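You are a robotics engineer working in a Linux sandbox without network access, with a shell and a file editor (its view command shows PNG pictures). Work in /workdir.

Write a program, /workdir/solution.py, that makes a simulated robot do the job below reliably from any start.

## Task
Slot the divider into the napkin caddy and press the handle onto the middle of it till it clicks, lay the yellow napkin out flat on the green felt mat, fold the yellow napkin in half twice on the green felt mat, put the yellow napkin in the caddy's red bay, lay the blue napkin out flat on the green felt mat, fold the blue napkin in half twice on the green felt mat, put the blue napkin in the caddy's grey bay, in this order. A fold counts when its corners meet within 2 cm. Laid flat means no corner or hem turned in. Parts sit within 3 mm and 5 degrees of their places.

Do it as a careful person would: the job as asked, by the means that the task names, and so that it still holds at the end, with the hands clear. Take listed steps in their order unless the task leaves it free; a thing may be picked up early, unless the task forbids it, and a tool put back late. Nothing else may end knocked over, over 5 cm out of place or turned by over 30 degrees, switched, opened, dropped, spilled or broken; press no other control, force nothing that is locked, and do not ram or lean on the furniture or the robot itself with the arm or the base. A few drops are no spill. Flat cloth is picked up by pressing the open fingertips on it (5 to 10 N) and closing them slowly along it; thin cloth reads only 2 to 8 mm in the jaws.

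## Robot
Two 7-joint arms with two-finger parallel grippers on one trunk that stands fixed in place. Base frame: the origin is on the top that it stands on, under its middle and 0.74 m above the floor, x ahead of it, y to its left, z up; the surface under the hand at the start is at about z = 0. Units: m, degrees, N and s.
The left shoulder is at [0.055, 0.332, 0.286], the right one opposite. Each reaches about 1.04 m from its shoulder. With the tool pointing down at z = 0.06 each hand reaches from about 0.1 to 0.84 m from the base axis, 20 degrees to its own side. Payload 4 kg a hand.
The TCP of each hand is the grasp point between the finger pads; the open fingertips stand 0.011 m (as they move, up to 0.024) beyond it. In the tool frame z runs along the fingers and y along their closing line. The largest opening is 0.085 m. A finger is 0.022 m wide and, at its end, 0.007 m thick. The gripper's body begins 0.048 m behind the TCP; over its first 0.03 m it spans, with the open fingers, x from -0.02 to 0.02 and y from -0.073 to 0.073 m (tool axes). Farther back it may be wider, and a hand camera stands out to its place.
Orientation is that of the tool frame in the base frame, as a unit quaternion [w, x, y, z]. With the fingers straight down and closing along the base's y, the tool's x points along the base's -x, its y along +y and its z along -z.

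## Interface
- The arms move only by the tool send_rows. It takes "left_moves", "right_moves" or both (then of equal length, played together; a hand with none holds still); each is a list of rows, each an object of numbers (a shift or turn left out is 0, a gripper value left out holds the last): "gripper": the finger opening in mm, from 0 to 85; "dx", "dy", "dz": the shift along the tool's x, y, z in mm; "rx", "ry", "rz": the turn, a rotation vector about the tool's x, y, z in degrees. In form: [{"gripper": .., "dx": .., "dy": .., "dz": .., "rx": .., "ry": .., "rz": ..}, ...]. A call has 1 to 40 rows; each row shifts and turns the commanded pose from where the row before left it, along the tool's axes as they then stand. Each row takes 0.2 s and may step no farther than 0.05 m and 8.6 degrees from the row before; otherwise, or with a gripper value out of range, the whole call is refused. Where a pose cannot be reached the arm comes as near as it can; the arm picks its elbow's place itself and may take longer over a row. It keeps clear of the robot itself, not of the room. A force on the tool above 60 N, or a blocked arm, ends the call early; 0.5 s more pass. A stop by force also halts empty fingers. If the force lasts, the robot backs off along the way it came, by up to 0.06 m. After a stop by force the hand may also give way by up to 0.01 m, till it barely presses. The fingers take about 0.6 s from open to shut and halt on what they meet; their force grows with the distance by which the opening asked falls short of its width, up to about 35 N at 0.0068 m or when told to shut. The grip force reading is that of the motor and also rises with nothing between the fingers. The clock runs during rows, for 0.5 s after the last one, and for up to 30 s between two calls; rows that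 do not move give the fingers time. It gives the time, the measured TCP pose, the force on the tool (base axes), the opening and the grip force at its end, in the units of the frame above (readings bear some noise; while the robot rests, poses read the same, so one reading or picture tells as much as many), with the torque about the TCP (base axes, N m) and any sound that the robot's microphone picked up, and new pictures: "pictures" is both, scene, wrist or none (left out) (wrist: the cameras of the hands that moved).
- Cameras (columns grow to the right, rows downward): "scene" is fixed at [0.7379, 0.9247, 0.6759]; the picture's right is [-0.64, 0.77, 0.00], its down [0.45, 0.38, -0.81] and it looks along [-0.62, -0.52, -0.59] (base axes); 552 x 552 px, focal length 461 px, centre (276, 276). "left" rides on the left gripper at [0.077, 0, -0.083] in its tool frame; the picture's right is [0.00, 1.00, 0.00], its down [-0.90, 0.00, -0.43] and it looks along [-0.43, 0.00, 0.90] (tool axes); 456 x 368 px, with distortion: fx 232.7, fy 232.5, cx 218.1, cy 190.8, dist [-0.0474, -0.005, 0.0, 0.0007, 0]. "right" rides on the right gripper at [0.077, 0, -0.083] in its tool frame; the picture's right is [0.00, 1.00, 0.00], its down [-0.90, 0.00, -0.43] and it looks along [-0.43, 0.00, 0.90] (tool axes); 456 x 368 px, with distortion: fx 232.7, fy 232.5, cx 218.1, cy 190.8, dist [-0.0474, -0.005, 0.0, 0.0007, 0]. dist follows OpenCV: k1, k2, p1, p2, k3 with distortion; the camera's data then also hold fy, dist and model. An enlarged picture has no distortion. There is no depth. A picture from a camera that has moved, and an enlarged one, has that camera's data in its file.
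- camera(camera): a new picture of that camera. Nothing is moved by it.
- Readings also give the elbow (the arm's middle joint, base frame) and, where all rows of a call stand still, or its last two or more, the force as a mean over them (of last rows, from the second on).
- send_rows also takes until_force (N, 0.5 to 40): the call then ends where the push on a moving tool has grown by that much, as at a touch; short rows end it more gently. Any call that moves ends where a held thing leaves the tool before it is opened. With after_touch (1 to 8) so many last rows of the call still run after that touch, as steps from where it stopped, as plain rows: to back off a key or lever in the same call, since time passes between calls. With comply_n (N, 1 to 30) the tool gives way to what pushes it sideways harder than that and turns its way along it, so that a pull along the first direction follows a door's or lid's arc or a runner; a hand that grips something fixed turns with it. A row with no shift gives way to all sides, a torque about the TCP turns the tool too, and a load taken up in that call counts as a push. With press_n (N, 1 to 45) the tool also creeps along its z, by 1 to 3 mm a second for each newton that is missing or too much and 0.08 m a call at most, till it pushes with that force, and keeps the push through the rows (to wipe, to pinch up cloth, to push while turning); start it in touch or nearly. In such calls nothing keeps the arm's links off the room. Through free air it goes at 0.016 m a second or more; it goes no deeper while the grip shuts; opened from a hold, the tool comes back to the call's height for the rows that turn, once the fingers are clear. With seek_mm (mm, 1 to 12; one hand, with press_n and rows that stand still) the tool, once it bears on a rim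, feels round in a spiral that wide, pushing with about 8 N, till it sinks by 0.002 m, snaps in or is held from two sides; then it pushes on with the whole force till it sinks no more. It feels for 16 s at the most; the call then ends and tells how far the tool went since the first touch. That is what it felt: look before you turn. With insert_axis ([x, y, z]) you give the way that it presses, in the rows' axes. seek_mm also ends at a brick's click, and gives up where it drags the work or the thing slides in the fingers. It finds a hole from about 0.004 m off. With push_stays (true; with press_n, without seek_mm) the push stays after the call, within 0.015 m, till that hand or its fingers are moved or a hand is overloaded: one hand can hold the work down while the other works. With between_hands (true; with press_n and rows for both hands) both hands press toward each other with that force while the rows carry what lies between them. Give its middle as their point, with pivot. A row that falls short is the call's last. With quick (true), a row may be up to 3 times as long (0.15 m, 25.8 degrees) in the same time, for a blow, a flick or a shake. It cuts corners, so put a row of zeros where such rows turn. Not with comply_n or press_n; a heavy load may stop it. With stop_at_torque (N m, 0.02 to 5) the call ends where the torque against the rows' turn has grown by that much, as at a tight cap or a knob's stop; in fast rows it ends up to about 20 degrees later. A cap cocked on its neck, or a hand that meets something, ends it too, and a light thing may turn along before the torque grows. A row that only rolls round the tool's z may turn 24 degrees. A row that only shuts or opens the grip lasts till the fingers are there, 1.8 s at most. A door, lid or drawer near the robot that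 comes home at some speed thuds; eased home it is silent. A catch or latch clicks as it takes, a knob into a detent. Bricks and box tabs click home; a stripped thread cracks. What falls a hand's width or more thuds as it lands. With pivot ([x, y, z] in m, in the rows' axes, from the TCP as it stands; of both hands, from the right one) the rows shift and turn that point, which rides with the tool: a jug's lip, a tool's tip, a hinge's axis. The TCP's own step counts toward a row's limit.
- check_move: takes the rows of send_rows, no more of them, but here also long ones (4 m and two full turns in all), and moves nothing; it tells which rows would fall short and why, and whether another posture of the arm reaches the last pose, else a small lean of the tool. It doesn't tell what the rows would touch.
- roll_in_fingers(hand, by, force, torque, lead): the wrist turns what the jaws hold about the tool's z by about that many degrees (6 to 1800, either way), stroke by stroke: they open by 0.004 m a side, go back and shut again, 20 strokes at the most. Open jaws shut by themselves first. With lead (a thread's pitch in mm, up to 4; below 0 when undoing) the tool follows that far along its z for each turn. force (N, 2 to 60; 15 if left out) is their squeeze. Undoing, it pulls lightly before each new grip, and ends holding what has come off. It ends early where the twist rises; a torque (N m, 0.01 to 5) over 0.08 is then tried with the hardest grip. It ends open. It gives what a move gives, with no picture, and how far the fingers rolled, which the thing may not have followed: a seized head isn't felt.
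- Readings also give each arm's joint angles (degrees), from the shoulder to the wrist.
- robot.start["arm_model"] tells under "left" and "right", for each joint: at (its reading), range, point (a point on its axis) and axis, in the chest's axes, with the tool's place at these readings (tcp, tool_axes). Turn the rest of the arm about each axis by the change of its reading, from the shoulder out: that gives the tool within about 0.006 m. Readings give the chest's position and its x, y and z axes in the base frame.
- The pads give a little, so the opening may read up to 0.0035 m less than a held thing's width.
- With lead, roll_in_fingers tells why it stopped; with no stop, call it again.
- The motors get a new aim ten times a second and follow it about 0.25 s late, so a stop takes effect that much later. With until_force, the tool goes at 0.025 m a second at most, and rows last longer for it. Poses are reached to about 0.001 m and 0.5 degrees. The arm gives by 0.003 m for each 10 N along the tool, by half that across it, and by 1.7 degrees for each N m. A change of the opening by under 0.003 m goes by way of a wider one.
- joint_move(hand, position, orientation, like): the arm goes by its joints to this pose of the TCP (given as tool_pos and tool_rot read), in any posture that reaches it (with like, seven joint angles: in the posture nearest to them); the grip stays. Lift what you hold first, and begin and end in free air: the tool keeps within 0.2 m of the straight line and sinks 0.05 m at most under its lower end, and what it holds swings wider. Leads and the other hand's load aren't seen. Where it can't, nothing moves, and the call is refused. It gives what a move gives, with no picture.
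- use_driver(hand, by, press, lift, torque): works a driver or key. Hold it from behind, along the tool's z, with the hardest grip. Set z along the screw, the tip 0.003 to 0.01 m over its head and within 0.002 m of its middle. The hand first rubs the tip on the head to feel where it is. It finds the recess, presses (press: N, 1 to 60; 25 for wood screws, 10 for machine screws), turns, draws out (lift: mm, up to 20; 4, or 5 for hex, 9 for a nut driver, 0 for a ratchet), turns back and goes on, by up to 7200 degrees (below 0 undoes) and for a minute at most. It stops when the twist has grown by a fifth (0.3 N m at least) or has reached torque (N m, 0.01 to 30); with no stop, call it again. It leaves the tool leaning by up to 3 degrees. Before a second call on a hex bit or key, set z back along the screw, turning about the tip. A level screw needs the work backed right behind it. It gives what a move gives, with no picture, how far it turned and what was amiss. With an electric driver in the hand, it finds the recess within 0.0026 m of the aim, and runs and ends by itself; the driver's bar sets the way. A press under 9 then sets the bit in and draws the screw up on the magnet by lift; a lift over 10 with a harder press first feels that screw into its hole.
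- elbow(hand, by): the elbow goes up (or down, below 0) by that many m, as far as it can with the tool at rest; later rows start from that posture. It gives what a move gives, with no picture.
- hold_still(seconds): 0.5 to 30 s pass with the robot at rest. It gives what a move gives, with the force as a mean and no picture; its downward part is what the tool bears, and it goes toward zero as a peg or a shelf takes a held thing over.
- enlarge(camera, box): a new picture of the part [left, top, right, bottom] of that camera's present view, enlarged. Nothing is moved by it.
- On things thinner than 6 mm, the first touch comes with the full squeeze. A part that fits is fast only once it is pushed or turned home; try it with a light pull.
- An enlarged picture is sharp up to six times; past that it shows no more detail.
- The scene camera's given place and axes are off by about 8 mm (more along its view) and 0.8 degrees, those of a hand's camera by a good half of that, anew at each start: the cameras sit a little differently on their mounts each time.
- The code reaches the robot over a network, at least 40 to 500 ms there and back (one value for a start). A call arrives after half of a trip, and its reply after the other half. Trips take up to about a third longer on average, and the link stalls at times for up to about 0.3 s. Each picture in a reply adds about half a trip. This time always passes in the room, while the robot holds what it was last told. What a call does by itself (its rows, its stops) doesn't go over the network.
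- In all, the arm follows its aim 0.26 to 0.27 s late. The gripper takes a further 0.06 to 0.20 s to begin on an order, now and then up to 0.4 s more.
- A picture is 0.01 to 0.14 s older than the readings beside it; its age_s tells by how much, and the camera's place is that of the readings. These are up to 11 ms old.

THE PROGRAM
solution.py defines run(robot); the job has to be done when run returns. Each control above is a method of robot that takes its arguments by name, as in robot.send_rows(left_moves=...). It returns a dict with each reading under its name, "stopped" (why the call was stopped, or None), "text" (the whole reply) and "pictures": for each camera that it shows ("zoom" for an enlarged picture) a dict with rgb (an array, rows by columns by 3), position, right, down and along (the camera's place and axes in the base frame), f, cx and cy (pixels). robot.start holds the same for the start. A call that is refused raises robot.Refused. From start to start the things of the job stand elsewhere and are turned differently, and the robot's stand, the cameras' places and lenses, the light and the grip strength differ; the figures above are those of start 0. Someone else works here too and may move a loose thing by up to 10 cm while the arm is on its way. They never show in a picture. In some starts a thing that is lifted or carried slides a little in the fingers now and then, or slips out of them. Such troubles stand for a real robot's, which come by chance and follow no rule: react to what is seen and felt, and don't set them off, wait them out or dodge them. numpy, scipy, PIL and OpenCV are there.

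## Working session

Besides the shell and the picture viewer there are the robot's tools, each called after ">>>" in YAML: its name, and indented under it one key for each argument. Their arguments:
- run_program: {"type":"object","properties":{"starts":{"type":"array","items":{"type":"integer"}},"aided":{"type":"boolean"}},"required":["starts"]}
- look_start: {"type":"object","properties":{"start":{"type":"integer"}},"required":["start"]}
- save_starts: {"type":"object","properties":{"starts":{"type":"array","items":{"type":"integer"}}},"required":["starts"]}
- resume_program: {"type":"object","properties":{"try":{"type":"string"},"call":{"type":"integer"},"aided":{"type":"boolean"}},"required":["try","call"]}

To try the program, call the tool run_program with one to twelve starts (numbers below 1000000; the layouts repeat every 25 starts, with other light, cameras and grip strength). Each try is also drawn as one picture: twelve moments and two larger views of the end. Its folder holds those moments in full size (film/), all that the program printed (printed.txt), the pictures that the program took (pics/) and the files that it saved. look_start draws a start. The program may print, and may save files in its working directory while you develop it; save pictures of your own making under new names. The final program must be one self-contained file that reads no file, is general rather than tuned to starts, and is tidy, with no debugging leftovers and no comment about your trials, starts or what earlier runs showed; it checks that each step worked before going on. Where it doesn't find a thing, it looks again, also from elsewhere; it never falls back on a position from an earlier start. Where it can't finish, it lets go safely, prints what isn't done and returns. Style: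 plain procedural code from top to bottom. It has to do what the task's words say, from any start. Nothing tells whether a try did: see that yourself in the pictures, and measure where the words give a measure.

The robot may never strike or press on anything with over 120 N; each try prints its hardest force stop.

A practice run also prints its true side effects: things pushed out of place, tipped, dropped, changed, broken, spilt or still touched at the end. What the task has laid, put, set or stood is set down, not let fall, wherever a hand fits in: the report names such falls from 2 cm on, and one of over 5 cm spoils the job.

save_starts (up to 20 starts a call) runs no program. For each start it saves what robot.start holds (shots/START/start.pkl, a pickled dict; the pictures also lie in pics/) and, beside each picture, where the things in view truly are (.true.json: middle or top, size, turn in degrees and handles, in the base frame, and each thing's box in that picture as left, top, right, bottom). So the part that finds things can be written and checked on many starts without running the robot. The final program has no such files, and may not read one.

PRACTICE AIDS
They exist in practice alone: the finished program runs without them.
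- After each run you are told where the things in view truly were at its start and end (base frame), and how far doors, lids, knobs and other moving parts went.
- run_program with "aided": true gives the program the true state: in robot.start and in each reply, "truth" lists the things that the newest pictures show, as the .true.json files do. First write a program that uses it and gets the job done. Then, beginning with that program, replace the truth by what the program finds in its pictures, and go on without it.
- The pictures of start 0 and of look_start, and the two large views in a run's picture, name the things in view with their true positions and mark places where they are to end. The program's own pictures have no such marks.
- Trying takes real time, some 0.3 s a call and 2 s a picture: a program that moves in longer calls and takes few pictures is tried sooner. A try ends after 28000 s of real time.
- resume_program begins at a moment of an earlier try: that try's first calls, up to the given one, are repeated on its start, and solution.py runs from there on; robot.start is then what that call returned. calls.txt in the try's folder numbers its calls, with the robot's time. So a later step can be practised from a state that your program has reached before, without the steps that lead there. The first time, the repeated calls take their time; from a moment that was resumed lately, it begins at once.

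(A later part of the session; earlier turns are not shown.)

```bash
cd /workdir; ls; wc -l src/*.py; cat src/70_fold.py
```

```text
exp
pics
runs
shots
solution.py
src
start0
tools
view
  395 src/10_core.py
  250 src/20_vision.py
  118 src/30_survey.py
  260 src/40_caddy.py
  113 src/50_cloth.py
  253 src/60_spread.py
  126 src/70_fold.py
   84 src/80_run.py
  103 src/90_dev.py
  121 src/xlib.py
 1823 total
# ---------------------------------------------------------------- folding

# How a napkin that hangs by its middle line is laid down: the fingertips' way from where its hems end up, and their height.
FOLDING_ARC = [(-0.06, 0.125), (0, 0.107), (0.05, 0.082), (0.09, 0.045), (0.116, 0.014), (0.146, 0.014), (0.146, 0.07)]
# How a folded napkin is drawn into its bay: the fingertips' way from the bay's middle, their height, and the fingers' pitch.
STOWING_ARC = [(-0.125, 0.22, 0), (-0.125, 0.145, 0), (-0.05, 0.1, 15), (0.01, 0.06, 25), (0.048, 0.026, 25), (0.056, 0.04, 25), (0.07, 0.12, 20)]
# How much of an edge the fingers take.
EDGE_DEPTH = 0.023


def planned(*request):
    cost, ways = fit_ways(*request)
    dev_log("plan", sys._getframe(1).f_code.co_name, cost, *[np.round(np.array(w)[[0, 3, -3], 3:]).astype(int).tolist() for w in (ways or {}).values()])  # DEV
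    if cost > 100:
        raise Setback("the napkin or its place is out of reach")
    return ways


def rectangle_of(napkin, course):
    """The middle, heading and half sizes (along and across that heading) of the rectangle that fits the outline."""
    line = napkin["outline"][::2]
    middle, _, angle = cv2.minAreaRect((line * 1000).astype(np.float32))
    middle, course = np.array(middle) / 1000, course + wrap(angle - course, 90)

    def misses(x):
        return (np.abs((line - x[:2]) @ turn("z", 500 * x[2])[:2, :2]) - x[3:]).max(1)

    half = np.abs((line - middle) @ turn("z", course)[:2, :2]).max(0)
    x = least_squares(misses, np.r_[middle, course / 500, half], loss="soft_l1", f_scale=0.002).x
    return x[:2], 500 * x[2], x[3:]


def lies_folded(napkin, folds):
    """Whether the outline is that of a napkin that is folded so many times, edge on edge."""
    middle, course, half = rectangle_of(napkin, 90)
    corners = middle + (half * [[1, 1], [-1, 1], [-1, -1], [1, -1]]) @ turn("z", course)[:2, :2].T
    gap = np.linalg.norm(np.linspace(corners, np.roll(corners, -1, 0), 12).reshape(-1, 1, 2) - napkin["outline"], axis=2).min(1).max()
    dev_log("NOTE", "rect", folds, *(2000 * half).round().astype(int), "g%d" % (1000 * gap))  # DEV
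    return gap < 0.018 and np.abs(half - (SIDE / 2 / folds, SIDE / 4)).max() < 0.007


def first_fold(square):
    """Lift the flat napkin by its middle line and lay it down doubled, with the fold toward +x."""
    middle, line = square.mean(0) + (0.002, 0), 90 + wrap(heading(square[1] - square[0]), 90)
    hem = np.array([min(STATE["mat"][0][0] + 0.036, 0.265), STATE["mat"][0][1] - 0.012])
    places = [(middle, MAT_TOP, line), (middle, 0.07, line), (middle, 0.145, line)] + [(hem + (ahead, 0), z, 90) for ahead, z in FOLDING_ARC]
    wanted = {hand: [stance(xy + sign * (SIDE / 2 - (0.019 if i else 0.017)) * toward(yaw), z, yaw) for i, (xy, z, yaw) in enumerate(places)]
              for hand, sign in zip(HANDS, (1, -1))}
    ways = planned(wanted, [(0, 15, 0), (5, 15, 10)] + [(10, 20, 20)] * 4 + [(8, 20, 15), (5, 20, 10), (8, 20, 10), (8, 20, 15)])
    pinch(ways, 50)
    move(stages(ways, 1, 4), step=0.02)
    check_hold(HANDS)
    move(stages(ways, 4, -2), step=0.015)
    check_hold(HANDS)
    let_go(stages(ways, -2))
    return hem + (0.066, 0)


def edge_stances(edge, out):
    """Where the left hand touches down and hovers to take an edge: one fingertip on the cloth, the other just beside it."""
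    return [stance(edge + (0.005 - EDGE_DEPTH / 2) * out, z, heading(out) + 90, -3 * out) for z in (MAT_TOP, 0.07)]


def take_edge(ways, out):
    """One fingertip holds the cloth down while the other slides in on the mat and turns all layers of the edge up against it."""
    width = 1000 * EDGE_DEPTH + 10
    touch_down(ways, width, 6)
    step = STATE["aim"]["left"][1].T @ np.r_[-out, 0] * (width / 2 - 3) / 7
    rows = [dict(zip(("gripper", "dx", "dy", "dz"), (float(mm), *step.tolist()))) for mm in np.linspace(width, 0, 8)[1:]]
    send({"left": rows + [{"dz": 0.0}] * 3}, press_n=6)
    dev_tips("shut", ["left"], 0.07)  # DEV
    check_hold(ways)


def second_fold(middle, course, half):
    """Take the doubled napkin's end toward +y and turn it over onto the other end."""
    out, line = toward(course), middle + 0.012 * toward(course - 90)
    arm = half[0] - EDGE_DEPTH
    arc = [(0.75 * arm, 0.42 * arm, -25), (0.1 * arm, 0.88 * arm, -5), (-0.55 * arm, 0.7 * arm, 20), (0.009 - arm, 0.04, 35), (0.001 - arm, 0.022, 40),
           (-0.03 - arm, 0.024, 40), (-0.045 - arm, 0.07, 40)]
    wanted = edge_stances(line + half[0] * out, out) + [stance(line + s * out, z, course + 90, pitch * out) for s, z, pitch in arc]
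    ways = planned({"left": wanted}, [(0, 5, 0), (5, 10, 5)] + [(0, 6, 8)] * 7)
    take_edge(ways, out)
    move(stages(ways, 2, -2), step=0.015)
    dev_snap("laid", np.r_[middle - 0.06 * out, 0.02], 0.11)  # DEV
    check_hold(ways)
    let_go(stages(ways, -2))
    return middle - half[0] / 2 * out


def bay_of(colour):
    """The middle of a napkin's bay, and the way along the divider that leads away from the robot."""
    middle, axes = STATE["caddy"]
    return middle[:2] + (1 if colour == "yellow" else -1) * BAY_MIDDLE * axes[:2, 0], np.sign(axes[1, 1]) * axes[:2, 1]


def plan_stowing(colour, flip):
    bay, out = bay_of(colour)
    return planned({"left": [stance(bay + s * out, z, heading(out) + 90, -pitch * out) for s, z, pitch in STOWING_ARC]},
                   [(5, 10, 16)] * 3 + [(0, 6, 10)] * 4, [flip])


def stow(colour, middle, course, half):
    """Lift the folded napkin by its last fold, draw it in over the caddy's rim and lay it on the bay's floor."""
    course += DEV.get("end", 0)  # DEV
    out = toward(course)
    edge = middle + half[0] * out
    if DEV.get("end"): edge = edge - 0.004 * out  # DEV
    lifting = [stance(edge - s * out, z, course + 90) for s, z in ((0.02, 0.07), (0.07, 0.14), (0.07, 0.22))]
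    ways = planned({"left": edge_stances(edge, out) + lifting}, [(0, 5, 0), (5, 10, 5), (5, 10, 8)] + [(10, 10, 10)] * 2)
    flip = 180 * round(wrap(ways["left"][0][3] - course - 90) / 180)
    take_edge(ways, out)
    move(stages(ways, 2), step=0.02)
    check_hold(ways)
    travel({"left": plan_stowing(colour, flip)["left"][0]}, step=0.025, settle=4)
    dev_snap("hang", present("left")[:3] - 0.05 * UP, 0.11); dev_truth(colour + " napkin", "hang"); dev_mark("hang")  # DEV
    check_hold(ways)
    refind_caddy([close_up("scene", corners_of(STATE["caddy"], CADDY_HALF + 0.03)), snapshot("left")])
    ways = plan_stowing(colour, flip)
    move(stages(ways, 0, -2), step=0.015)
    dev_snap("in", np.r_[bay_of(colour)[0], 0.02], 0.11)  # DEV
    check_hold(ways)
    let_go(stages(ways, -2), 20)
    return bay_of(colour)[0]
```

```bash
cd /workdir; cat src/10_core.py
```

```text
"""Assemble the napkin caddy, then spread, fold and stow the yellow and the blue napkin.

Lengths are in m and angles in degrees, in the robot's base frame. A hand's "stance" is
[x, y, z, yaw, lean_x, lean_y]: the place of its shut fingertips, the heading of its camera side,
and how far the fingers lean from straight down toward x and y. A "pose" is (TCP, rotation matrix).
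"""
import cv2
import numpy as np
from scipy import ndimage
from scipy.optimize import least_squares
from scipy.spatial.transform import Rotation

HANDS = ("left", "right")
CAMERAS = ("left", "right", "scene")
OTHER = {"left": "right", "right": "left"}
UPPER_ARM, FOREARM, WRIST_TO_TCP, TCP_TO_TIP = 0.4208, 0.3143, 0.3095, 0.024
GIVE = np.array([0.00015, 0.00015, 0.0003])
CAMERA_AT = np.array([0.077, 0.0, -0.083])
CAMERA_AXES = np.array([[0, 1, 0], [-0.903, 0, -0.4296], [-0.4296, 0, 0.903]])
REST = {"left": np.array([0.2, 0.72, 0.22, 0, 0, 0]), "right": np.array([0.35, -0.1, 0.22, 60, 0, 0])}
# Balls that cover a hand: x, y, z in the tool frame, and radius.
HAND_BALLS = np.array([
    [0, 0, 0.005, 0.022], [0, 0.02, -0.02, 0.026], [0, -0.02, -0.02, 0.026],
    [0, 0.042, -0.057, 0.028], [0, -0.042, -0.057, 0.028], [0, 0, -0.11, 0.046], [-0.032, 0, -0.09, 0.03],
    [0.079, 0, -0.089, 0.027], [0.06, 0.025, -0.14, 0.029], [0.06, -0.025, -0.14, 0.029],
    [0, 0, -0.16, 0.043], [0, 0, -0.21, 0.043], [0, 0, -0.26, 0.048], [0, 0, -0.31, 0.058]])
UP = np.array([0.0, 0.0, 1.0])
MAT_TOP = 0.003

# The robot, its last reply, the poses it was last told, and what has been measured so far.
STATE = {}


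class Setback(Exception):
    """A step did not work out; the caller looks again or gives up."""


# ---------------------------------------------------------------- geometry

def unit(vector):
    return np.asarray(vector, float) / max(np.linalg.norm(vector), 1e-12)


def heading(vector):
    return float(np.degrees(np.arctan2(vector[1], vector[0])))


def toward(angle):
    return np.array([np.cos(np.radians(angle)), np.sin(np.radians(angle))])


def wrap(angle, period=360):
    return (angle + period / 2) % period - period / 2


def turn(axes, angles):
    return Rotation.from_euler(axes, angles, degrees=True).as_matrix()


def joined(pose, inner):
    """The pose that is given as inner in the axes of pose."""
    return pose[0] + pose[1] @ inner[0], pose[1] @ inner[1]


def inverse(pose):
    return -pose[1].T @ pose[0], pose[1].T


def stance(xy, z, yaw, lean=(0, 0)):
    return np.array([xy[0], xy[1], z, yaw, lean[0], lean[1]], float)


def at_height(s, z):
    return np.r_[s[:2], z, s[3:]]


def pose_of(stances):
    s = np.asarray(stances, float)
    zero = np.zeros(s.shape[:-1])
    lean = Rotation.from_rotvec(np.stack([s[..., 5], -s[..., 4], zero], -1), degrees=True)
    yaw = Rotation.from_rotvec(np.stack([zero, zero, s[..., 3]], -1), degrees=True)
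    rot = (lean * yaw).as_matrix() * [1, -1, -1]
    return s[..., :3] - TCP_TO_TIP * rot[..., 2], rot


def stance_of(pose):
    pos, rot = pose
    lean = unit(rot[:2, 2]) * np.degrees(np.arccos(np.clip(-rot[2, 2], -1, 1)))
    upright = Rotation.from_rotvec([-lean[1], lean[0], 0], degrees=True).as_matrix() @ rot
    return np.r_[pos + TCP_TO_TIP * rot[:, 2], heading(upright[:, 0]), lean]


def drawn_back(s, by):
    """A stance shifted back along the fingers."""
    return np.r_[s[:3] - by * pose_of(s)[1][:, 2], s[3:]]


# ---------------------------------------------------------------- model of the arms

def solve_arm(hand, pos, rot):
    """Elbow-up joint angles (without the third joint), elbows and wrists for arrays of poses."""
    shoulder = STATE["shoulder"][hand]
    wrist = pos - WRIST_TO_TCP * rot[:, :, 2]
    w = wrist - shoulder
    azimuth = np.arctan2(w[:, 1], w[:, 0])
    bend = np.arccos(np.clip(((w ** 2).sum(1) - UPPER_ARM ** 2 - FOREARM ** 2) / (2 * UPPER_ARM * FOREARM), -1, 1))
    pitch = (np.arctan2(np.hypot(w[:, 0], w[:, 1]), w[:, 2])
             - np.arctan2(FOREARM * np.sin(bend), UPPER_ARM + FOREARM * np.cos(bend)))
    elbow = shoulder + UPPER_ARM * np.c_[np.sin(pitch) * np.cos(azimuth), np.sin(pitch) * np.sin(azimuth), np.cos(pitch)]
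    m = Rotation.from_euler("ZY", np.c_[azimuth, pitch + bend]).inv().as_matrix() @ rot * [-1, -1, 1]
    joints = np.c_[azimuth, pitch, bend, np.arctan2(m[:, 1, 2], m[:, 0, 2]),
                   np.arccos(np.clip(m[:, 2, 2], -1, 1)), np.arctan2(m[:, 2, 1], -m[:, 2, 0])]
    return np.degrees(joints), elbow, wrist


def poses_of_joints(hand, joints):
    upper = turn("ZY", joints[:, :2])
    fore = turn("ZY", np.c_[joints[:, 0], joints[:, 1] + joints[:, 2]])
    rot = fore @ turn("ZYZ", joints[:, 3:]) * [-1, -1, 1]
    reach = UPPER_ARM * upper[:, :, 2] + FOREARM * fore[:, :, 2] + WRIST_TO_TCP * rot[:, :, 2]
    return STATE["shoulder"][hand] + reach, rot


def joints_at(hand, pose):
    return solve_arm(hand, pose[0][None], pose[1][None])[0][0]


def clearance(points):
    """How far points are from the caddy and what stands in it."""
    return np.min([np.ones(points.shape[:-1])] + [np.linalg.norm(np.maximum(np.abs((points - middle) @ axes) - half, 0), axis=-1)
                                                  for middle, axes, half in STATE["obstacles"]], 0)


def arm_body(hand, pos, rot):
    """For arrays of poses: the balls that cover the arm (centres, radii), its ease, and its joint angles.

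    Ease is the least margin to a joint's end, the robot's columns, the table and the caddy:
    below 0 a pose is out of the question, from 1 on it is comfortable.
    """
    pos, rot = np.reshape(pos, (-1, 3)), np.reshape(rot, (-1, 3, 3))
    q, elbow, wrist = solve_arm(hand, pos, rot)
    shoulder = STATE["shoulder"][hand]
    grip = pos[:, None] + np.einsum("nij,kj->nki", rot, HAND_BALLS[:, :3])
    links = [wrist + (elbow - wrist) * k for k in (0.2, 0.4, 0.6, 0.8, 1)]
    links += [elbow + (shoulder - elbow) * k for k in (0.2, 0.4, 0.6, 0.8)]
    centres = np.concatenate([grip, np.stack(links, 1)], 1)
    radii = np.r_[HAND_BALLS[:, 3], 0.05, 0.05, 0.05, 0.058, 0.068, 0.058, 0.055, 0.055, 0.06]
    outer, size = centres[:, :-5], radii[:-5]
    posts = [(s[:2], low, high, r) for s in STATE["shoulder"].values() for low, high, r in ((0, 0.3, 0.047), (0.27, 0.3, 0.066))]
    posts += [((0, 0), 0, 0.09, 0.05), ((-0.01, 0), 0, 2, 0.035)]
    gap, wide = np.full(len(pos), 1.0), size + 0.008 * (np.arange(len(size)) < 5)
    for xy, low, high, radius in posts:
        beyond = outer[..., 2] - np.clip(outer[..., 2], low, high)
        gap = np.minimum(gap, (np.hypot(np.linalg.norm(outer[..., :2] - xy, axis=2), beyond) - wide - radius).min(1))
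    room = (np.minimum(outer[..., 2], clearance(outer)) - size)[:, 3:].min(1)
    ease = np.min([(q[:, 1] - 2) / 5, (143 - q[:, 2]) / 6, (q[:, 2] - 18) / 20, (135 - abs(q[:, 3])) / 40, (q[:, 4] - 5) / 14,
                   (113 - q[:, 4]) / 10, (168 - abs(q[:, 5])) / 25, (165 - abs(q[:, 0])) / 10,
                   (np.linalg.norm((wrist - shoulder)[:, :2], axis=1) - 0.14) / 0.06,
                   (gap - 0.014) / 0.016, (room - 0.002) / 0.01], 0)
    return centres, radii, ease, q


def gap_between(body, other):
    return (np.linalg.norm(body[0][:, :, None] - other[0][:, None], axis=3) - body[1][:, None] - other[1]).min((1, 2))


def ease_of(tracks):
    """The least ease along tracks of poses that are played together; a hand without a track holds still."""
    bodies = {hand: arm_body(hand, *tracks.get(hand, STATE["aim"][hand])) for hand in HANDS}
    if any(np.abs(np.diff(bodies[hand][3], axis=0)).max(initial=0) > 90 for hand in tracks):
        return -1.0
    margins = [bodies[hand][2] for hand in tracks] + [(gap_between(*bodies.values()) - 0.008) / 0.025]
    # A track may begin in a tight spot as long as it gets no tighter.
    return min(m.min() if m[0] > 0.1 or len(m) == 1 else m.min() - m[0] + 0.1 for m in margins)


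# ---------------------------------------------------------------- moving

def measured(hand):
    w, x, y, z = STATE["reply"][hand + "_tool_rot"]
    return np.array(STATE["reply"][hand + "_tool_pos"]), Rotation.from_quat([x, y, z, w]).as_matrix()


def opening(hand):
    return STATE["reply"][hand + "_grip_width"]


def force_on(hand):
    return np.array(STATE["reply"].get(hand + "_mean force", STATE["reply"][hand + "_contact_force"]))


def present(hand, near_yaw=0.0):
    s = stance_of(STATE["aim"][hand])
    s[3] = near_yaw + wrap(s[3] - near_yaw)
    return s


def send(rows, **options):
    """Send rows ({hand: list}). After a stop or a press, the hands' aims are where they have got to."""
    STATE["reply"] = STATE["robot"].send_rows(**{hand + "_moves": rows[hand] for hand in rows}, **options)
    STATE["heard"] += str(STATE["reply"].get("heard", ""))
    STATE["grip"].update({hand: row["gripper"] for hand in rows for row in rows[hand] if "gripper" in row})
    if STATE["reply"]["stopped"] or "press_n" in options:
        for hand in rows:
            pos, rot = measured(hand)
            STATE["aim"][hand] = pos - rot @ (GIVE * (STATE["reply"][hand + "_contact_force"] @ rot)), rot
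    return STATE["reply"]["stopped"]


def set_grip(hands, mm, wait=1):
    send({hand: [{"gripper": float(mm)}] + [{"dz": 0.0}] * wait for hand in hands})


def pause(hands, count=3):
    send({hand: [{"dz": 0.0}] * count for hand in hands})


def play(tracks, step=0.04, grip=None, settle=2, **options):
    """Follow finely sampled tracks of poses, easing in and out. Gives True if a touch ended the move."""
    cost = np.max([np.maximum(np.linalg.norm(np.diff(pos, axis=0), axis=1) / step,
                              Rotation.from_matrix(rot[:-1].transpose(0, 2, 1) @ rot[1:]).magnitude() / np.radians(7.5))
                   for pos, rot in tracks.values()], 0)
    progress = np.r_[0, np.cumsum(cost + 1e-9)]
    ramp = [0.25, 0.6] if step > 0.006 else []
    speeds = np.array(ramp + [1.0] * int(max(1, np.ceil(progress[-1] - 2 * sum(ramp)))) + ramp[::-1])
    marks = np.interp(np.cumsum(speeds) / speeds.sum() * progress[-1], progress, np.arange(len(progress)))
    rows = {}
    for hand, (pos, rot) in tracks.items():
        p, r = STATE["aim"][hand]
        rows[hand] = []
        for mark in marks:
            i = min(int(mark), len(pos) - 2)
            p_next = pos[i] + (mark - i) * (pos[i + 1] - pos[i])
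            r_next = rot[i] @ (Rotation.from_matrix(rot[i].T @ rot[i + 1]) ** (mark - i)).as_matrix()
            change = np.r_[r.T @ (p_next - p) * 1000, Rotation.from_matrix(r.T @ r_next).as_rotvec(degrees=True)]
            rows[hand].append(dict(zip(("dx", "dy", "dz", "rx", "ry", "rz"), change.tolist())))
            p, r = p_next, r_next
        rows[hand] += [{"dz": 0.0}] * settle
        if grip is not None:
            rows[hand][0]["gripper"] = float(grip)
    for first in range(0, len(marks) + settle, 40):
        stopped = send({hand: rows[hand][first:first + 40] for hand in rows}, **options)
        if stopped and "until_force" in options and "as much as was asked" in stopped:
            return True
        if stopped:
            raise Setback(stopped)
    for hand, (pos, rot) in tracks.items():
        if np.linalg.norm(measured(hand)[0] - pos[-1]) > (0.012 if settle else 0.025):
            STATE["aim"].update({moved: measured(moved) for moved in tracks})
            raise Setback(f"the {hand} hand fell short of its aim")
        p, r = measured(hand)
        trust = 0.3 if settle else 0.0
        STATE["aim"][hand] = pos[-1] + trust * (p - pos[-1]), rot[-1] @ (Rotation.from_matrix(rot[-1].T @ r) ** trust).as_matrix()
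    return False


def track_through(stances, samples=12):
    stances = np.array(stances)
    marks = np.linspace(0, len(stances) - 1, samples * (len(stances) - 1) + 1)
    return pose_of(np.stack([np.interp(marks, np.arange(len(stances)), column) for column in stances.T], 1))


def move(ways, **options):
    """Go in straight lines through stances ({hand: list}), both hands in step."""
    tracks = {hand: track_through([present(hand, way[0][3]), *way]) for hand, way in ways.items()}
    if ease_of(tracks) < -0.25:
        raise Setback("no clear way for the arms")
    return play(tracks, **options)


def shift(hands, offset, **options):
    return move({hand: [present(hand) + np.r_[offset, 0, 0, 0]] for hand in hands}, **options)


def travel(goals, **options):
    """Bring hands to stances through free air, by the joints, on a way that keeps the arms apart."""
    now = {hand: joints_at(hand, STATE["aim"][hand]) for hand in goals}
    end = {hand: joints_at(hand, pose_of(goals[hand])) for hand in goals}
    floor = {hand: min(present(hand)[2], goals[hand][2], 0.11) - 0.012 for hand in goals}
    routes = {}
    for hand in goals:
        a, b, rest = now[hand], end[hand], joints_at(hand, pose_of(REST[hand]))
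        a_high, b_high = (joints_at(hand, pose_of(at_height(s, max(s[2], 0.17)))) for s in (present(hand), goals[hand]))
        routes[hand] = []
        for way in ([a, b], [a, a_high, b_high, b], [a, rest, rest, b]):
            for timing in ((0, 1), (0, 0.55), (0.45, 1)):
                marks = np.interp(np.linspace(0, 1, 97), timing, (0, len(way) - 1))
                track = poses_of_joints(hand, np.stack([np.interp(marks, range(len(way)), j) for j in np.array(way).T], 1))
                tips = track[0] + TCP_TO_TIP * track[1][:, :, 2]
                if tips[:, 2].min() > floor[hand] and clearance(tips).min() > min(0.025, *(0.7 * clearance(tips[[0, -1]]))):
                    routes[hand].append(track)
    best, best_ease = None, 0.0
    for choice in sorted(np.ndindex(*[len(r) for r in routes.values()]), key=sum):
        tracks = {hand: routes[hand][i] for hand, i in zip(routes, choice)}
        ease = min(ease_of(tracks), 0.6)
        if ease > best_ease + (0.1 if best else 0):
            best, best_ease = tracks, ease
        if best_ease >= 0.5:
            break
    if best is None:
        raise Setback("no clear way for the arms")
    play(best, **options)
    for hand in goals:
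        if np.linalg.norm(STATE["reply"][hand + "_elbow"] - solve_arm(hand, *best[hand])[1][-1]) > 0.11:
            STATE["reply"] = STATE["robot"].elbow(hand=hand, by=0.15)


def easiest(hand, stances, costs, other=None):
    """The stance that is cheapest and comfortable, with the other hand where it is or at the given stance."""
    body = arm_body(hand, *pose_of(stances))
    other_pose = STATE["aim"][OTHER[hand]] if other is None else pose_of(other)
    ease = np.minimum(body[2], (gap_between(body, arm_body(OTHER[hand], *other_pose)) - 0.008) / 0.025)
    way = np.abs(body[3] - joints_at(hand, STATE["aim"][hand])).max(1)
    total = np.where(ease > 0.1, np.array(costs) + 2 * np.maximum(1 - ease, 0) + way / 300, np.inf)
    if not np.isfinite(total.min()):
        raise Setback(f"out of the {hand} hand's reach")
    return np.array(stances[int(total.argmin())])


def variants(wanted, slack):
    """Stances near a wanted one, with their departures from it and what these cost.

    slack tells how many degrees matter little: of twist, of lean about the closing line, and of lean along it.
    """
    steps = [np.linspace(-2, 2, count) if amount else [0] for amount, count in zip(slack, (5, 11, 7))]
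    units = np.array(np.meshgrid(*steps)).reshape(3, -1).T
    away = units * slack
    yaw = wanted[3] + away[:, 0]
    lean = wanted[4:] + away[:, 1:2] * toward(yaw).T + away[:, 2:] * toward(yaw + 90).T
    stances = np.c_[np.tile(wanted[:3], (len(away), 1)), yaw, lean]
    if wanted[2] <= MAT_TOP:
        # On the table it is the fingertips' lower edge, not their middle, that has to be at the place.
        across = pose_of(stances)[1][:, :, 0]
        stances[:, :3] += 0.009 * np.clip(across[:, 2:] / 0.17, -1, 1) * across
    return stances, away, (units ** 2).sum(1)


def cheapest_chain(stages, extra):
    """One variant from each stage, so that their costs and the changes between them add up to the least."""
    total, pointers = stages[0]["cost"] + extra[0], []
    for stage, more in zip(stages[1:], extra[1:]):
        through = total[:, None] + stage["change"]
        pointers.append(through.argmin(0))
        total = through.min(0) + stage["cost"] + more
    chain = [int(total.argmin())]
    for pointer in pointers[::-1]:
        chain.insert(0, int(pointer[chain[0]]))
    return chain, total.min()


def fit_ways(wanted, slacks, flips=(0, 180)):
    """Twist and lean the wanted stances ({hand: list}) till the arms can pass through them in step.

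    A flip turns a hand about its fingers for the whole way; a hand without stances is at rest.
    Gives the cost and the ways, or (inf, None).
    """
    def strain(ease):
        return 3 * np.clip(1 - ease, 0, 1) ** 2 + 30 * np.maximum(0.2 - ease, 0)

    def stages_of(hand, flip):
        stages = []
        for s, slack in zip(wanted[hand], slacks):
            stances, away, cost = variants(s + [0, 0, 0, flip, 0, 0], slack)
            centres, radii, ease, joints = arm_body(hand, *pose_of(stances))
            for body in resting:
                ease = np.minimum(ease, (gap_between((centres, radii), body) - 0.008) / 0.025)
            keep = ease >= min(0, ease.max())
            stage = {"stances": stances[keep], "away": away[keep], "joints": joints[keep], "body": (centres[keep], radii),
                     "cost": (cost + strain(ease))[keep]}
            if stages:
                stage["change"] = (((stages[-1]["away"][:, None] - stage["away"]) / 25) ** 2).sum(2) + (
                    np.abs(stages[-1]["joints"][:, None] - stage["joints"]).max(2) / 70) ** 4
            stages.append(stage)
        return stages

    resting = [arm_body(hand, *pose_of(REST[hand])) for hand in HANDS if hand not in wanted]
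    options = {hand: [stages_of(hand, flip) for flip in flips] for hand in wanted}
    best = np.inf, None
    for choice in np.ndindex(*[len(flips)] * len(wanted)):
        stages = {hand: options[hand][i] for hand, i in zip(wanted, choice)}
        chains = {hand: cheapest_chain(stages[hand], [0] * len(slacks)) for hand in wanted}
        if sum(cost for _, cost in chains.values()) > best[0]:
            continue
        for hand, weight in zip(HANDS * 3, (0.03, 0.1, 0.3, 1, 1, 1)) if len(wanted) == 2 else ():
            others = [(stage["body"][0][i:i + 1], stage["body"][1]) for stage, i in zip(stages[OTHER[hand]], chains[OTHER[hand]][0])]
            chains[hand] = cheapest_chain(stages[hand], [weight * strain((gap_between(stage["body"], other) - 0.008) / 0.025)
                                                         for stage, other in zip(stages[hand], others)])
        ways = {hand: [stage["stances"][i] for stage, i in zip(stages[hand], chains[hand][0])] for hand in wanted}
        cost = sum(cost for _, cost in chains.values())
        bodies = [arm_body(hand, *track_through(way, 6)) for hand, way in ways.items()]
        if cost < best[0] and min(body[2].min() for body in bodies) > -0.1 and gap_between(*bodies, *resting).min() > 0.008:
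            best = cost, ways
    return best
```

```bash
cd /workdir; cat src/60_spread.py; cat src/80_run.py
```

```text
# ---------------------------------------------------------------- laying a napkin out flat

PINCH_MM = 44
# How far the table reaches beyond the mat's middle.
TABLE_FRONT = 0.22
LAYING_SLACK = [(18, 22, 22)] * 4 + [(18, 22, 18)] * 2


def stages(ways, first, last=None):
    return {hand: way[first:last] for hand, way in ways.items()}


def touch_down(ways, width, press):
    """Come down from the second stance of each way to the first, and press there; a hand without a way keeps aside."""
    travel({hand: ways[hand][1] if hand in ways else REST[hand] for hand in HANDS}, grip=width, settle=0)
    move({hand: [way[0] + np.r_[up * UP, 0, 0, 0] for up in (0.03, 0.003)] for hand, way in ways.items()}, step=0.02, settle=1)
    for _ in range(5):
        send({hand: [{"dz": 0.0}] * 3 for hand in ways}, press_n=press)
        if all(STATE["reply"][hand + "_contact_force"][2] > 0.6 * press for hand in ways):
            return
    raise Setback("the fingertips felt no table")


def check_hold(hands):
    for hand in hands:
        if opening(hand) < 0.0006:
            raise Setback(f"the {hand} hand has no cloth")


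def pinch(ways, width=PINCH_MM, press=6):
    """Press the open fingertips on the cloth and shut them along it."""
    touch_down(ways, width, press)
    rows = [{"gripper": float(mm)} for mm in np.linspace(width, 0, round(width / 12) + 1)[1:]] + [{"dz": 0.0}]
    send(dict.fromkeys(ways, rows), press_n=press)
    check_hold(ways)


def let_go(ways, width=28):
    """Open a little and leave the cloth by these ways."""
    set_grip(ways, width)
    move(ways, step=0.018, settle=0)


def flat_middle():
    """Where the flat napkin's middle belongs: on the mat, and with its corners clear of the left column."""
    mat, column = STATE["mat"][0], STATE["shoulder"]["left"]
    return np.array([max(mat[0] + 0.015, column[0] + 0.19), np.clip(column[1] + 0.058, mat[1] - 0.033, mat[1])])


def laying_stances(span, way, skew, yaws):
    """Both hands' stances from holding the cloth up to leaving it, drawn along x (way: +1 or -1) over the mat."""
    mat, home = STATE["mat"][0], flat_middle()
    depth = np.interp(span, (0.25, 0.3), (0.25, 0.22))
    if way < 0:
        start, end, low = mat[0] + TABLE_FRONT + 0.035, max(home[0] - 0.105, mat[0] + 0.165 - depth), depth - 0.03
    else:
        start, end, low = home[0] - 0.095, mat[0] + TABLE_FRONT - 0.018, depth - 0.002
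    y = home[1] - 0.005 - max(0, 0.122 - span / 2)
    path = ((start, depth + 0.04), (start, low), ((start + end) / 2, low / 2 + 0.015 * way), (end - way * 0.04, 0.03), (end, 0.012), (end + 0.005, 0.08))
    return {hand: [stance((x + max(0, sign * skew), y + sign * np.sqrt(span ** 2 - skew ** 2) / 2), z, yaws[hand]) for x, z in path]
            for hand, sign in (("left", 1), ("right", -1))}


def plan_pair(points, body, skew):
    """The ways on which two hands pinch these points (left, right), lift the napkin and lay it down; skew sets the left ahead."""
    line, middle = points[0] - points[1], np.mean(points, 0)
    swing, span = wrap(90 - np.degrees(skew / 0.3) - heading(line)), np.linalg.norm(line) - 0.012
    if abs(swing) > 115:
        return np.inf, None
    way = 1 if skew == 0 and (body - middle) @ toward(heading(line) - 90) < 0 else -1
    wanted = laying_stances(span, way, skew, dict.fromkeys(HANDS, heading(line) + swing))
    hang = (wanted["left"][0] + wanted["right"][0])[:2] / 2
    for hand, point, sign in zip(HANDS, points, (1, -1)):
        wanted[hand][:0] = [stance(point, MAT_TOP, heading(line))] + [
            stance(middle + k * (hang - middle) + sign * span / 2 * toward(heading(line) + k * swing), z, heading(line) + k * swing)
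            for k, z in ((0, 0.09), (0.45, 0.24))]
    cost, ways = fit_ways(wanted, [(10, 18, 0), (12, 20, 10), (18, 22, 22)] + LAYING_SLACK)
    return cost + abs(swing) / 60, lambda: spread_by_pair(ways, way, skew)


def spread_by_pair(ways, way, skew):
    """Lift the napkin by two points, draw it taut between them, and lay it down. Gives its middle and the way it trails."""
    pinch(ways)
    move(stages(ways, 1, 4), step=0.03)
    check_hold(HANDS)
    line = (present("left") - present("right"))[:3]
    slack = (0.3 if skew else 0.245) - np.linalg.norm(line)
    if slack > 0.02 and abs(force_on("left")[1] - force_on("right")[1]) < 3:
        shift(["left"], slack * unit(line), step=0.0025, until_force=2, settle=0)
        span = np.linalg.norm((present("left") - present("right"))[:3]) - 0.008
        ways = fit_ways(laying_stances(span, way, skew, {hand: ways[hand][3][3] for hand in HANDS}), LAYING_SLACK, (0,))[1] or ways
    dev_snap("hang", np.r_[(ways["left"][-6] + ways["right"][-6])[:2] / 2, 0.16], 0.2)  # DEV
    check_hold(HANDS)
    move(stages(ways, -6, -1), step=0.025)
    check_hold(HANDS)
    let_go(stages(ways, -1))
    return (ways["left"][-2] + ways["right"][-2])[:2] / 2 - (0.11 * way, 0), np.array([-way, 0])


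def plan_trail(hand, tip):
    """The way on which one hand lifts the napkin clear by a tip and trails it out."""
    grasp, mat, sign = stance(tip["grasp"], MAT_TOP, heading(tip["inward"])), STATE["mat"][0], 1 if hand == "left" else -1
    end = np.array([mat[0] / 2 + 0.19, mat[1] - 0.07 + sign * 0.2])
    twist = np.clip(wrap(-90 * sign - grasp[3]), -70, 70)
    wanted = [grasp, at_height(grasp, 0.12)] + [stance(end - (0, sign * back), z, grasp[3] + twist)
                                                for back, z in ((0.2, 0.36), (0.4, 0.36), (0.21, 0.17), (0.05, 0.025), (0, 0.012), (0, 0.08))]
    cost, ways = fit_ways({hand: wanted}, [(20, 20, 0), (25, 20, 20)] + [(40, 30, 30)] * 3 + [(40, 20, 20)] * 3)
    return cost, lambda: trail(ways, end, np.array([0, -sign]))


def trail(ways, end, back):
    """Gives the napkin's middle and the way it trails."""
    pinch(ways)
    move(stages(ways, 1, 4), step=0.035, settle=3)
    check_hold(ways)
    move(stages(ways, 4, -1), step=0.03)
    check_hold(ways)
    let_go(stages(ways, -1))
    return end + 0.17 * back, back


def moves_for(napkin, tips):
    """The moves that may open the napkin further: their worth, the points they pinch, and their planners.

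    Trailed by any tip, a heap ends in one of its own corners. Laid down by the far end and a point
    beside that corner, it shows a whole hem in one layer. Laid down by that hem, it lies open.
    """
    line, body, moves = napkin["outline"], napkin["middle"], []

    def pair(worth, a, b, skew):
        moves.append((worth, [a, b], [lambda: plan_pair([a, b], body, skew), lambda: plan_pair([b, a], body, -skew)]))

    for tip in tips:
        moves.append((0.2 * tip["score"], [tip["grasp"]], [lambda hand=hand, tip=tip: plan_trail(hand, tip) for hand in HANDS]))
        far = max(tips, key=lambda other: np.linalg.norm(other["at"] - tip["at"]))
        axis = far["at"] - tip["at"]
        for side in (1, -1):
            beside = line[(tip["index"] + side * 75) % len(line)]
            aside = abs((beside - tip["at"]) @ toward(heading(axis) + 90))
            worth = tip["score"] * np.interp(np.linalg.norm(axis), (0.26, 0.31), (0, 1)) * np.interp(aside, (0.015, 0.06), (0.2, 0.35))
            worth *= napkin["area"] < 0.8 * SIDE ** 2
            pair(worth, beside + 0.016 * inward_at(napkin, beside) + 0.008 * unit(axis), far["grasp"], 0.06)
        for other in tips:
            hem, chord = np.roll(line, -tip["index"], 0)[:(other["index"] - tip["index"]) % len(line)], other["at"] - tip["at"]
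            worth = np.interp(np.linalg.norm(chord), (0.205, 0.255, 0.283, 0.3), (0, 1, 1, 0))
            worth *= np.interp(np.abs((hem - tip["at"]) @ toward(heading(chord) + 90)).max(initial=0), (0.018, 0.04), (1, 0))
            worth *= np.interp([tip["angle"], other["angle"]], (52, 74, 115, 150), (0, 1, 1, 0.5)).prod()
            pair(1.3 * worth * np.sqrt(tip["score"] * other["score"]), tip["grasp"], other["grasp"], 0)
    return moves


def open_up(napkin, memory):
    """Make the most promising move that is within reach."""
    tips = tips_of(napkin)
    if tips and memory["trailed"] is not None:
        max(tips, key=lambda tip: tip["at"] @ memory["trailed"])["score"] = 1.0

    def free(point):
        return (clearance(np.r_[point, 0]) > 0.035 and point[0] < STATE["mat"][0][0] + TABLE_FRONT - 0.01
                and np.linalg.norm(napkin["others"] - point, axis=1).min(initial=1) > 0.033)

    moves = [(worth * 0.6 ** sum(np.linalg.norm(point - place) < 0.02 for point in points for place in memory["missed"]), points, planners)
             for worth, points, planners in moves_for(napkin, tips) if worth > 0 and all(map(free, points))]
    for worth, points, planners in sorted(moves, key=lambda entry: -entry[0])[:14]:
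        cost, act = min((planner() for planner in planners), key=lambda plan: plan[0])
        dev_log("choice", worth, points, cost)  # DEV
        if cost < 60:
            dev_napkin("pick", napkin, DEV["colour"], points, tips)  # DEV
            memory.update(missed=memory["missed"] + memory["tried"], tried=points)
            near, trailed = act()
            memory.update(near=near, trailed=trailed, missed=[], tried=[], slides=0)
            return
    raise Setback("no tip of the napkin is within reach")


def square_round_napkin(napkin):
    """The corners of the square that the napkin would fill if it lay flat, and how far and where the cloth falls short of it."""
    line = napkin["outline"][::4]

    def misses(x):
        beyond = np.abs((line - x[:2]) @ turn("z", 500 * x[2])[:2, :2]).max(1) - SIDE / 2
        return np.r_[beyond, np.repeat(np.maximum(beyond, 0), 3)]

    middle, _, angle = cv2.minAreaRect((line * 1000).astype(np.float32))
    x = least_squares(misses, np.r_[np.array(middle) / 1000, angle / 500], loss="soft_l1", f_scale=0.002).x
    square = x[:2] + SIDE / np.sqrt(2) * toward(500 * x[2] + np.arange(45, 360, 90)).T
    rim = np.linspace(square, np.roll(square, -1, 0), 20).reshape(-1, 2)
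    gaps = np.linalg.norm(rim[:, None] - napkin["outline"], axis=2).min(1)
    return square, gaps.max(), rim[gaps.argmax()]


def plan_slide(paths, yaws):
    return min((fit_ways({hand: [stance(point, z, yaw) for point in path for z in (MAT_TOP, 0.06)] for hand, path in paths.items()},
                         [(40, 20, 15)] * 4) for yaw in yaws), key=lambda plan: plan[0])


def slide(plans, press):
    """Press shut fingertips on the cloth and draw it along the table, by the cheapest of these plans."""
    cost, ways = min(plans, key=lambda plan: plan[0])
    dev_log("slide", cost, press)  # DEV
    if ways is None:
        raise Setback("that part of the napkin is out of reach")
    touch_down(ways, 0, press)
    move({hand: [present(hand, way[0][3]) + way[2] - way[0]] for hand, way in ways.items()}, step=0.007, press_n=press, settle=0)
    move(stages(ways, 3), step=0.02, settle=0)


def stroke_out(napkin, bare):
    """Stroke a flap that lies turned in on top of the napkin out toward the place that it leaves bare."""
    crease = napkin["outline"][np.linalg.norm(napkin["outline"] - bare, axis=1).argmin()]
    out = -inward_at(napkin, crease)
    path = crease - (0.008 + 0.5 * np.linalg.norm(bare - crease)) * out, bare + 0.008 * out
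    dev_napkin("stroke", napkin, DEV["colour"], path, [])  # DEV
    slide([plan_slide({hand: path}, [heading(out) + 90]) for hand in HANDS], 2.5)


def smooth(napkin, square):
    """Draw the napkin to or fro by two corners, spreading them: wrinkles come out, and what is tucked under rolls out behind."""
    home, front = flat_middle(), STATE["mat"][0][0] + TABLE_FRONT
    stops = {-1: home[0] - SIDE / 2 + 0.016, 1: front - 0.015}
    way = 1 if square[:, 0].mean() < (stops[1] + stops[-1]) / 2 else -1
    inner = cv2.erode(napkin["mask"].astype(np.uint8), cv2.getStructuringElement(cv2.MORPH_ELLIPSE, (37, 27)))
    inner = napkin["origin"] + CELL * np.argwhere(inner)[:, ::-1]
    inner = inner[inner[:, 0] < stops[1]]
    corners = [square[np.argmax(square @ (way, sign))] for sign in (1, -1)]
    starts = [inner[np.linalg.norm(inner - corner, axis=1).argmin()] for corner in corners]
    span = np.linalg.norm(starts[0] - starts[1])
    span += np.clip(0.6 * (SIDE - 0.023 - span), 0, 0.03)
    dev_napkin("slide", napkin, DEV["colour"], [*square, *starts], [])  # DEV
    side = home[1] - SIDE / 2 + 0.013
    slide([plan_slide({"left": (starts[0], (stops[way], side + span)), "right": (starts[1], (stops[way], side))}, (0, 90))], 3.5)


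def flatten_once(napkin, memory):
    """Give the napkin's corners if it lies flat on the mat, or else make one move toward that."""
    square, gap, bare = square_round_napkin(napkin)
    share = napkin["area"] / SIDE ** 2
    dev_log("share", share, "gap", gap, "off", beyond_mat(square).max(), "whole", napkin["whole"])  # DEV
    slides, on_mat = memory["slides"], beyond_mat(square).max() < 0.012
    if gap < 0.011 and share > 0.95 and on_mat and slides:
        dev_napkin("flat", napkin, DEV["colour"], square, [])  # DEV
        return square
    if gap > 0.075 or share < 0.62 or slides >= (6 if gap < 0.03 else 3) + (not on_mat):
        open_up(napkin, memory)
        return None
    memory.update(slides=slides + 1, trailed=None, near=flat_middle() + (0.02, 0))
    if slides in (2, 4) and 0.011 < gap < 0.045:
        stroke_out(napkin, bare)
    else:
        smooth(napkin, square)
    return None


# ---------------------------------------------------------------- the job

def clear_hands():
    """Set down over the table what the hands hold, let go of it, and lift them."""
    holding = [hand for hand in HANDS if STATE["grip"][hand] == 0 and opening(hand) > 0.0005]
    back = max([0] + [present(hand)[0] - STATE["mat"][0][0] - 0.1 for hand in holding if present(hand)[2] > 0.05])
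    if back > 0 and STATE["fitted"] == 2:
        play({hand: track_through([present(hand), present(hand) - [back, 0, 0, 0, 0, 0]]) for hand in HANDS}, step=0.02)
    if holding:
        play({hand: track_through([present(hand), at_height(present(hand), min(0.015, present(hand)[2]))]) for hand in holding},
             step=0.005, until_force=6)
    for hand in holding:
        set_grip([hand], min(85, 1000 * opening(hand) + 25))
    play({hand: track_through([present(hand), at_height(present(hand), max(0.13, present(hand)[2]))]) for hand in HANDS}, step=0.02)


def attempt(step, *arguments):
    """What a step gives, or None if it meets a setback; then the hands let go."""
    try:
        return step(*arguments)
    except (Setback, STATE["robot"].Refused) as setback:
        dev_error()  # DEV
        print("Setback:", setback)
    for _ in range(3):
        try:
            clear_hands()
            break
        except (Setback, STATE["robot"].Refused) as setback:
            dev_error()  # DEV
            print("Setback while letting go:", setback)
    return None


def succeeds(step, *arguments):
    """Try a step a few times, each time from a new look."""
    return any(attempt(lambda: step(*arguments) or True) for _ in range(5))


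def advance(colour, memory):
    """Look at a napkin and do what comes next for it. Gives True once it lies folded in its bay."""
    DEV["colour"] = colour  # DEV
    if memory["stage"] == 3:
        dev_bay(colour)  # DEV
        return True
    near, memory["near"] = memory["near"], None
    napkin = look_at_napkin(colour, near)
    memory["near"] = napkin["middle"]
    dev_look(colour, napkin, memory)  # DEV
    if memory["stage"] >= 2 and lies_folded(napkin, 2):
        stow(colour, *rectangle_of(napkin, 90))
        memory["stage"] = 3
    elif memory["stage"] >= 1 and lies_folded(napkin, 1):
        memory["stage"] = 2
        memory["near"] = second_fold(*rectangle_of(napkin, 90))
    else:
        memory["stage"] = 0
        square = flatten_once(napkin, memory)
        if square is not None:
            memory["stage"] = 1
            memory["near"] = first_fold(square)
    return False


def fold_and_stow(colour):
    memory = {"stage": 0, "near": None, "trailed": None, "missed": [], "tried": [], "slides": 0}
    memory = STATE.setdefault("memory " + colour, memory)  # DEV
    return any(attempt(advance, colour, memory) for _ in range(60))


def run(robot):
    begin(robot)
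    steps = [("find the mat and the caddy", succeeds, survey), ("slot in the divider", succeeds, slot_divider),
             ("press on the handle", succeeds, press_handle)]
    steps += [(f"lay out, fold and stow the {colour} napkin", fold_and_stow, colour) for colour in NAPKINS]
    for i, (_, do, what) in enumerate(steps):
        if not do(what):
            print("Not done:", "; ".join(name for name, _, _ in steps[i:]))
            break
        dev_mark("step%d" % i)  # DEV
    else:
        print("The caddy is assembled and both napkins lie folded in their bays.")
    attempt(travel, REST)
```

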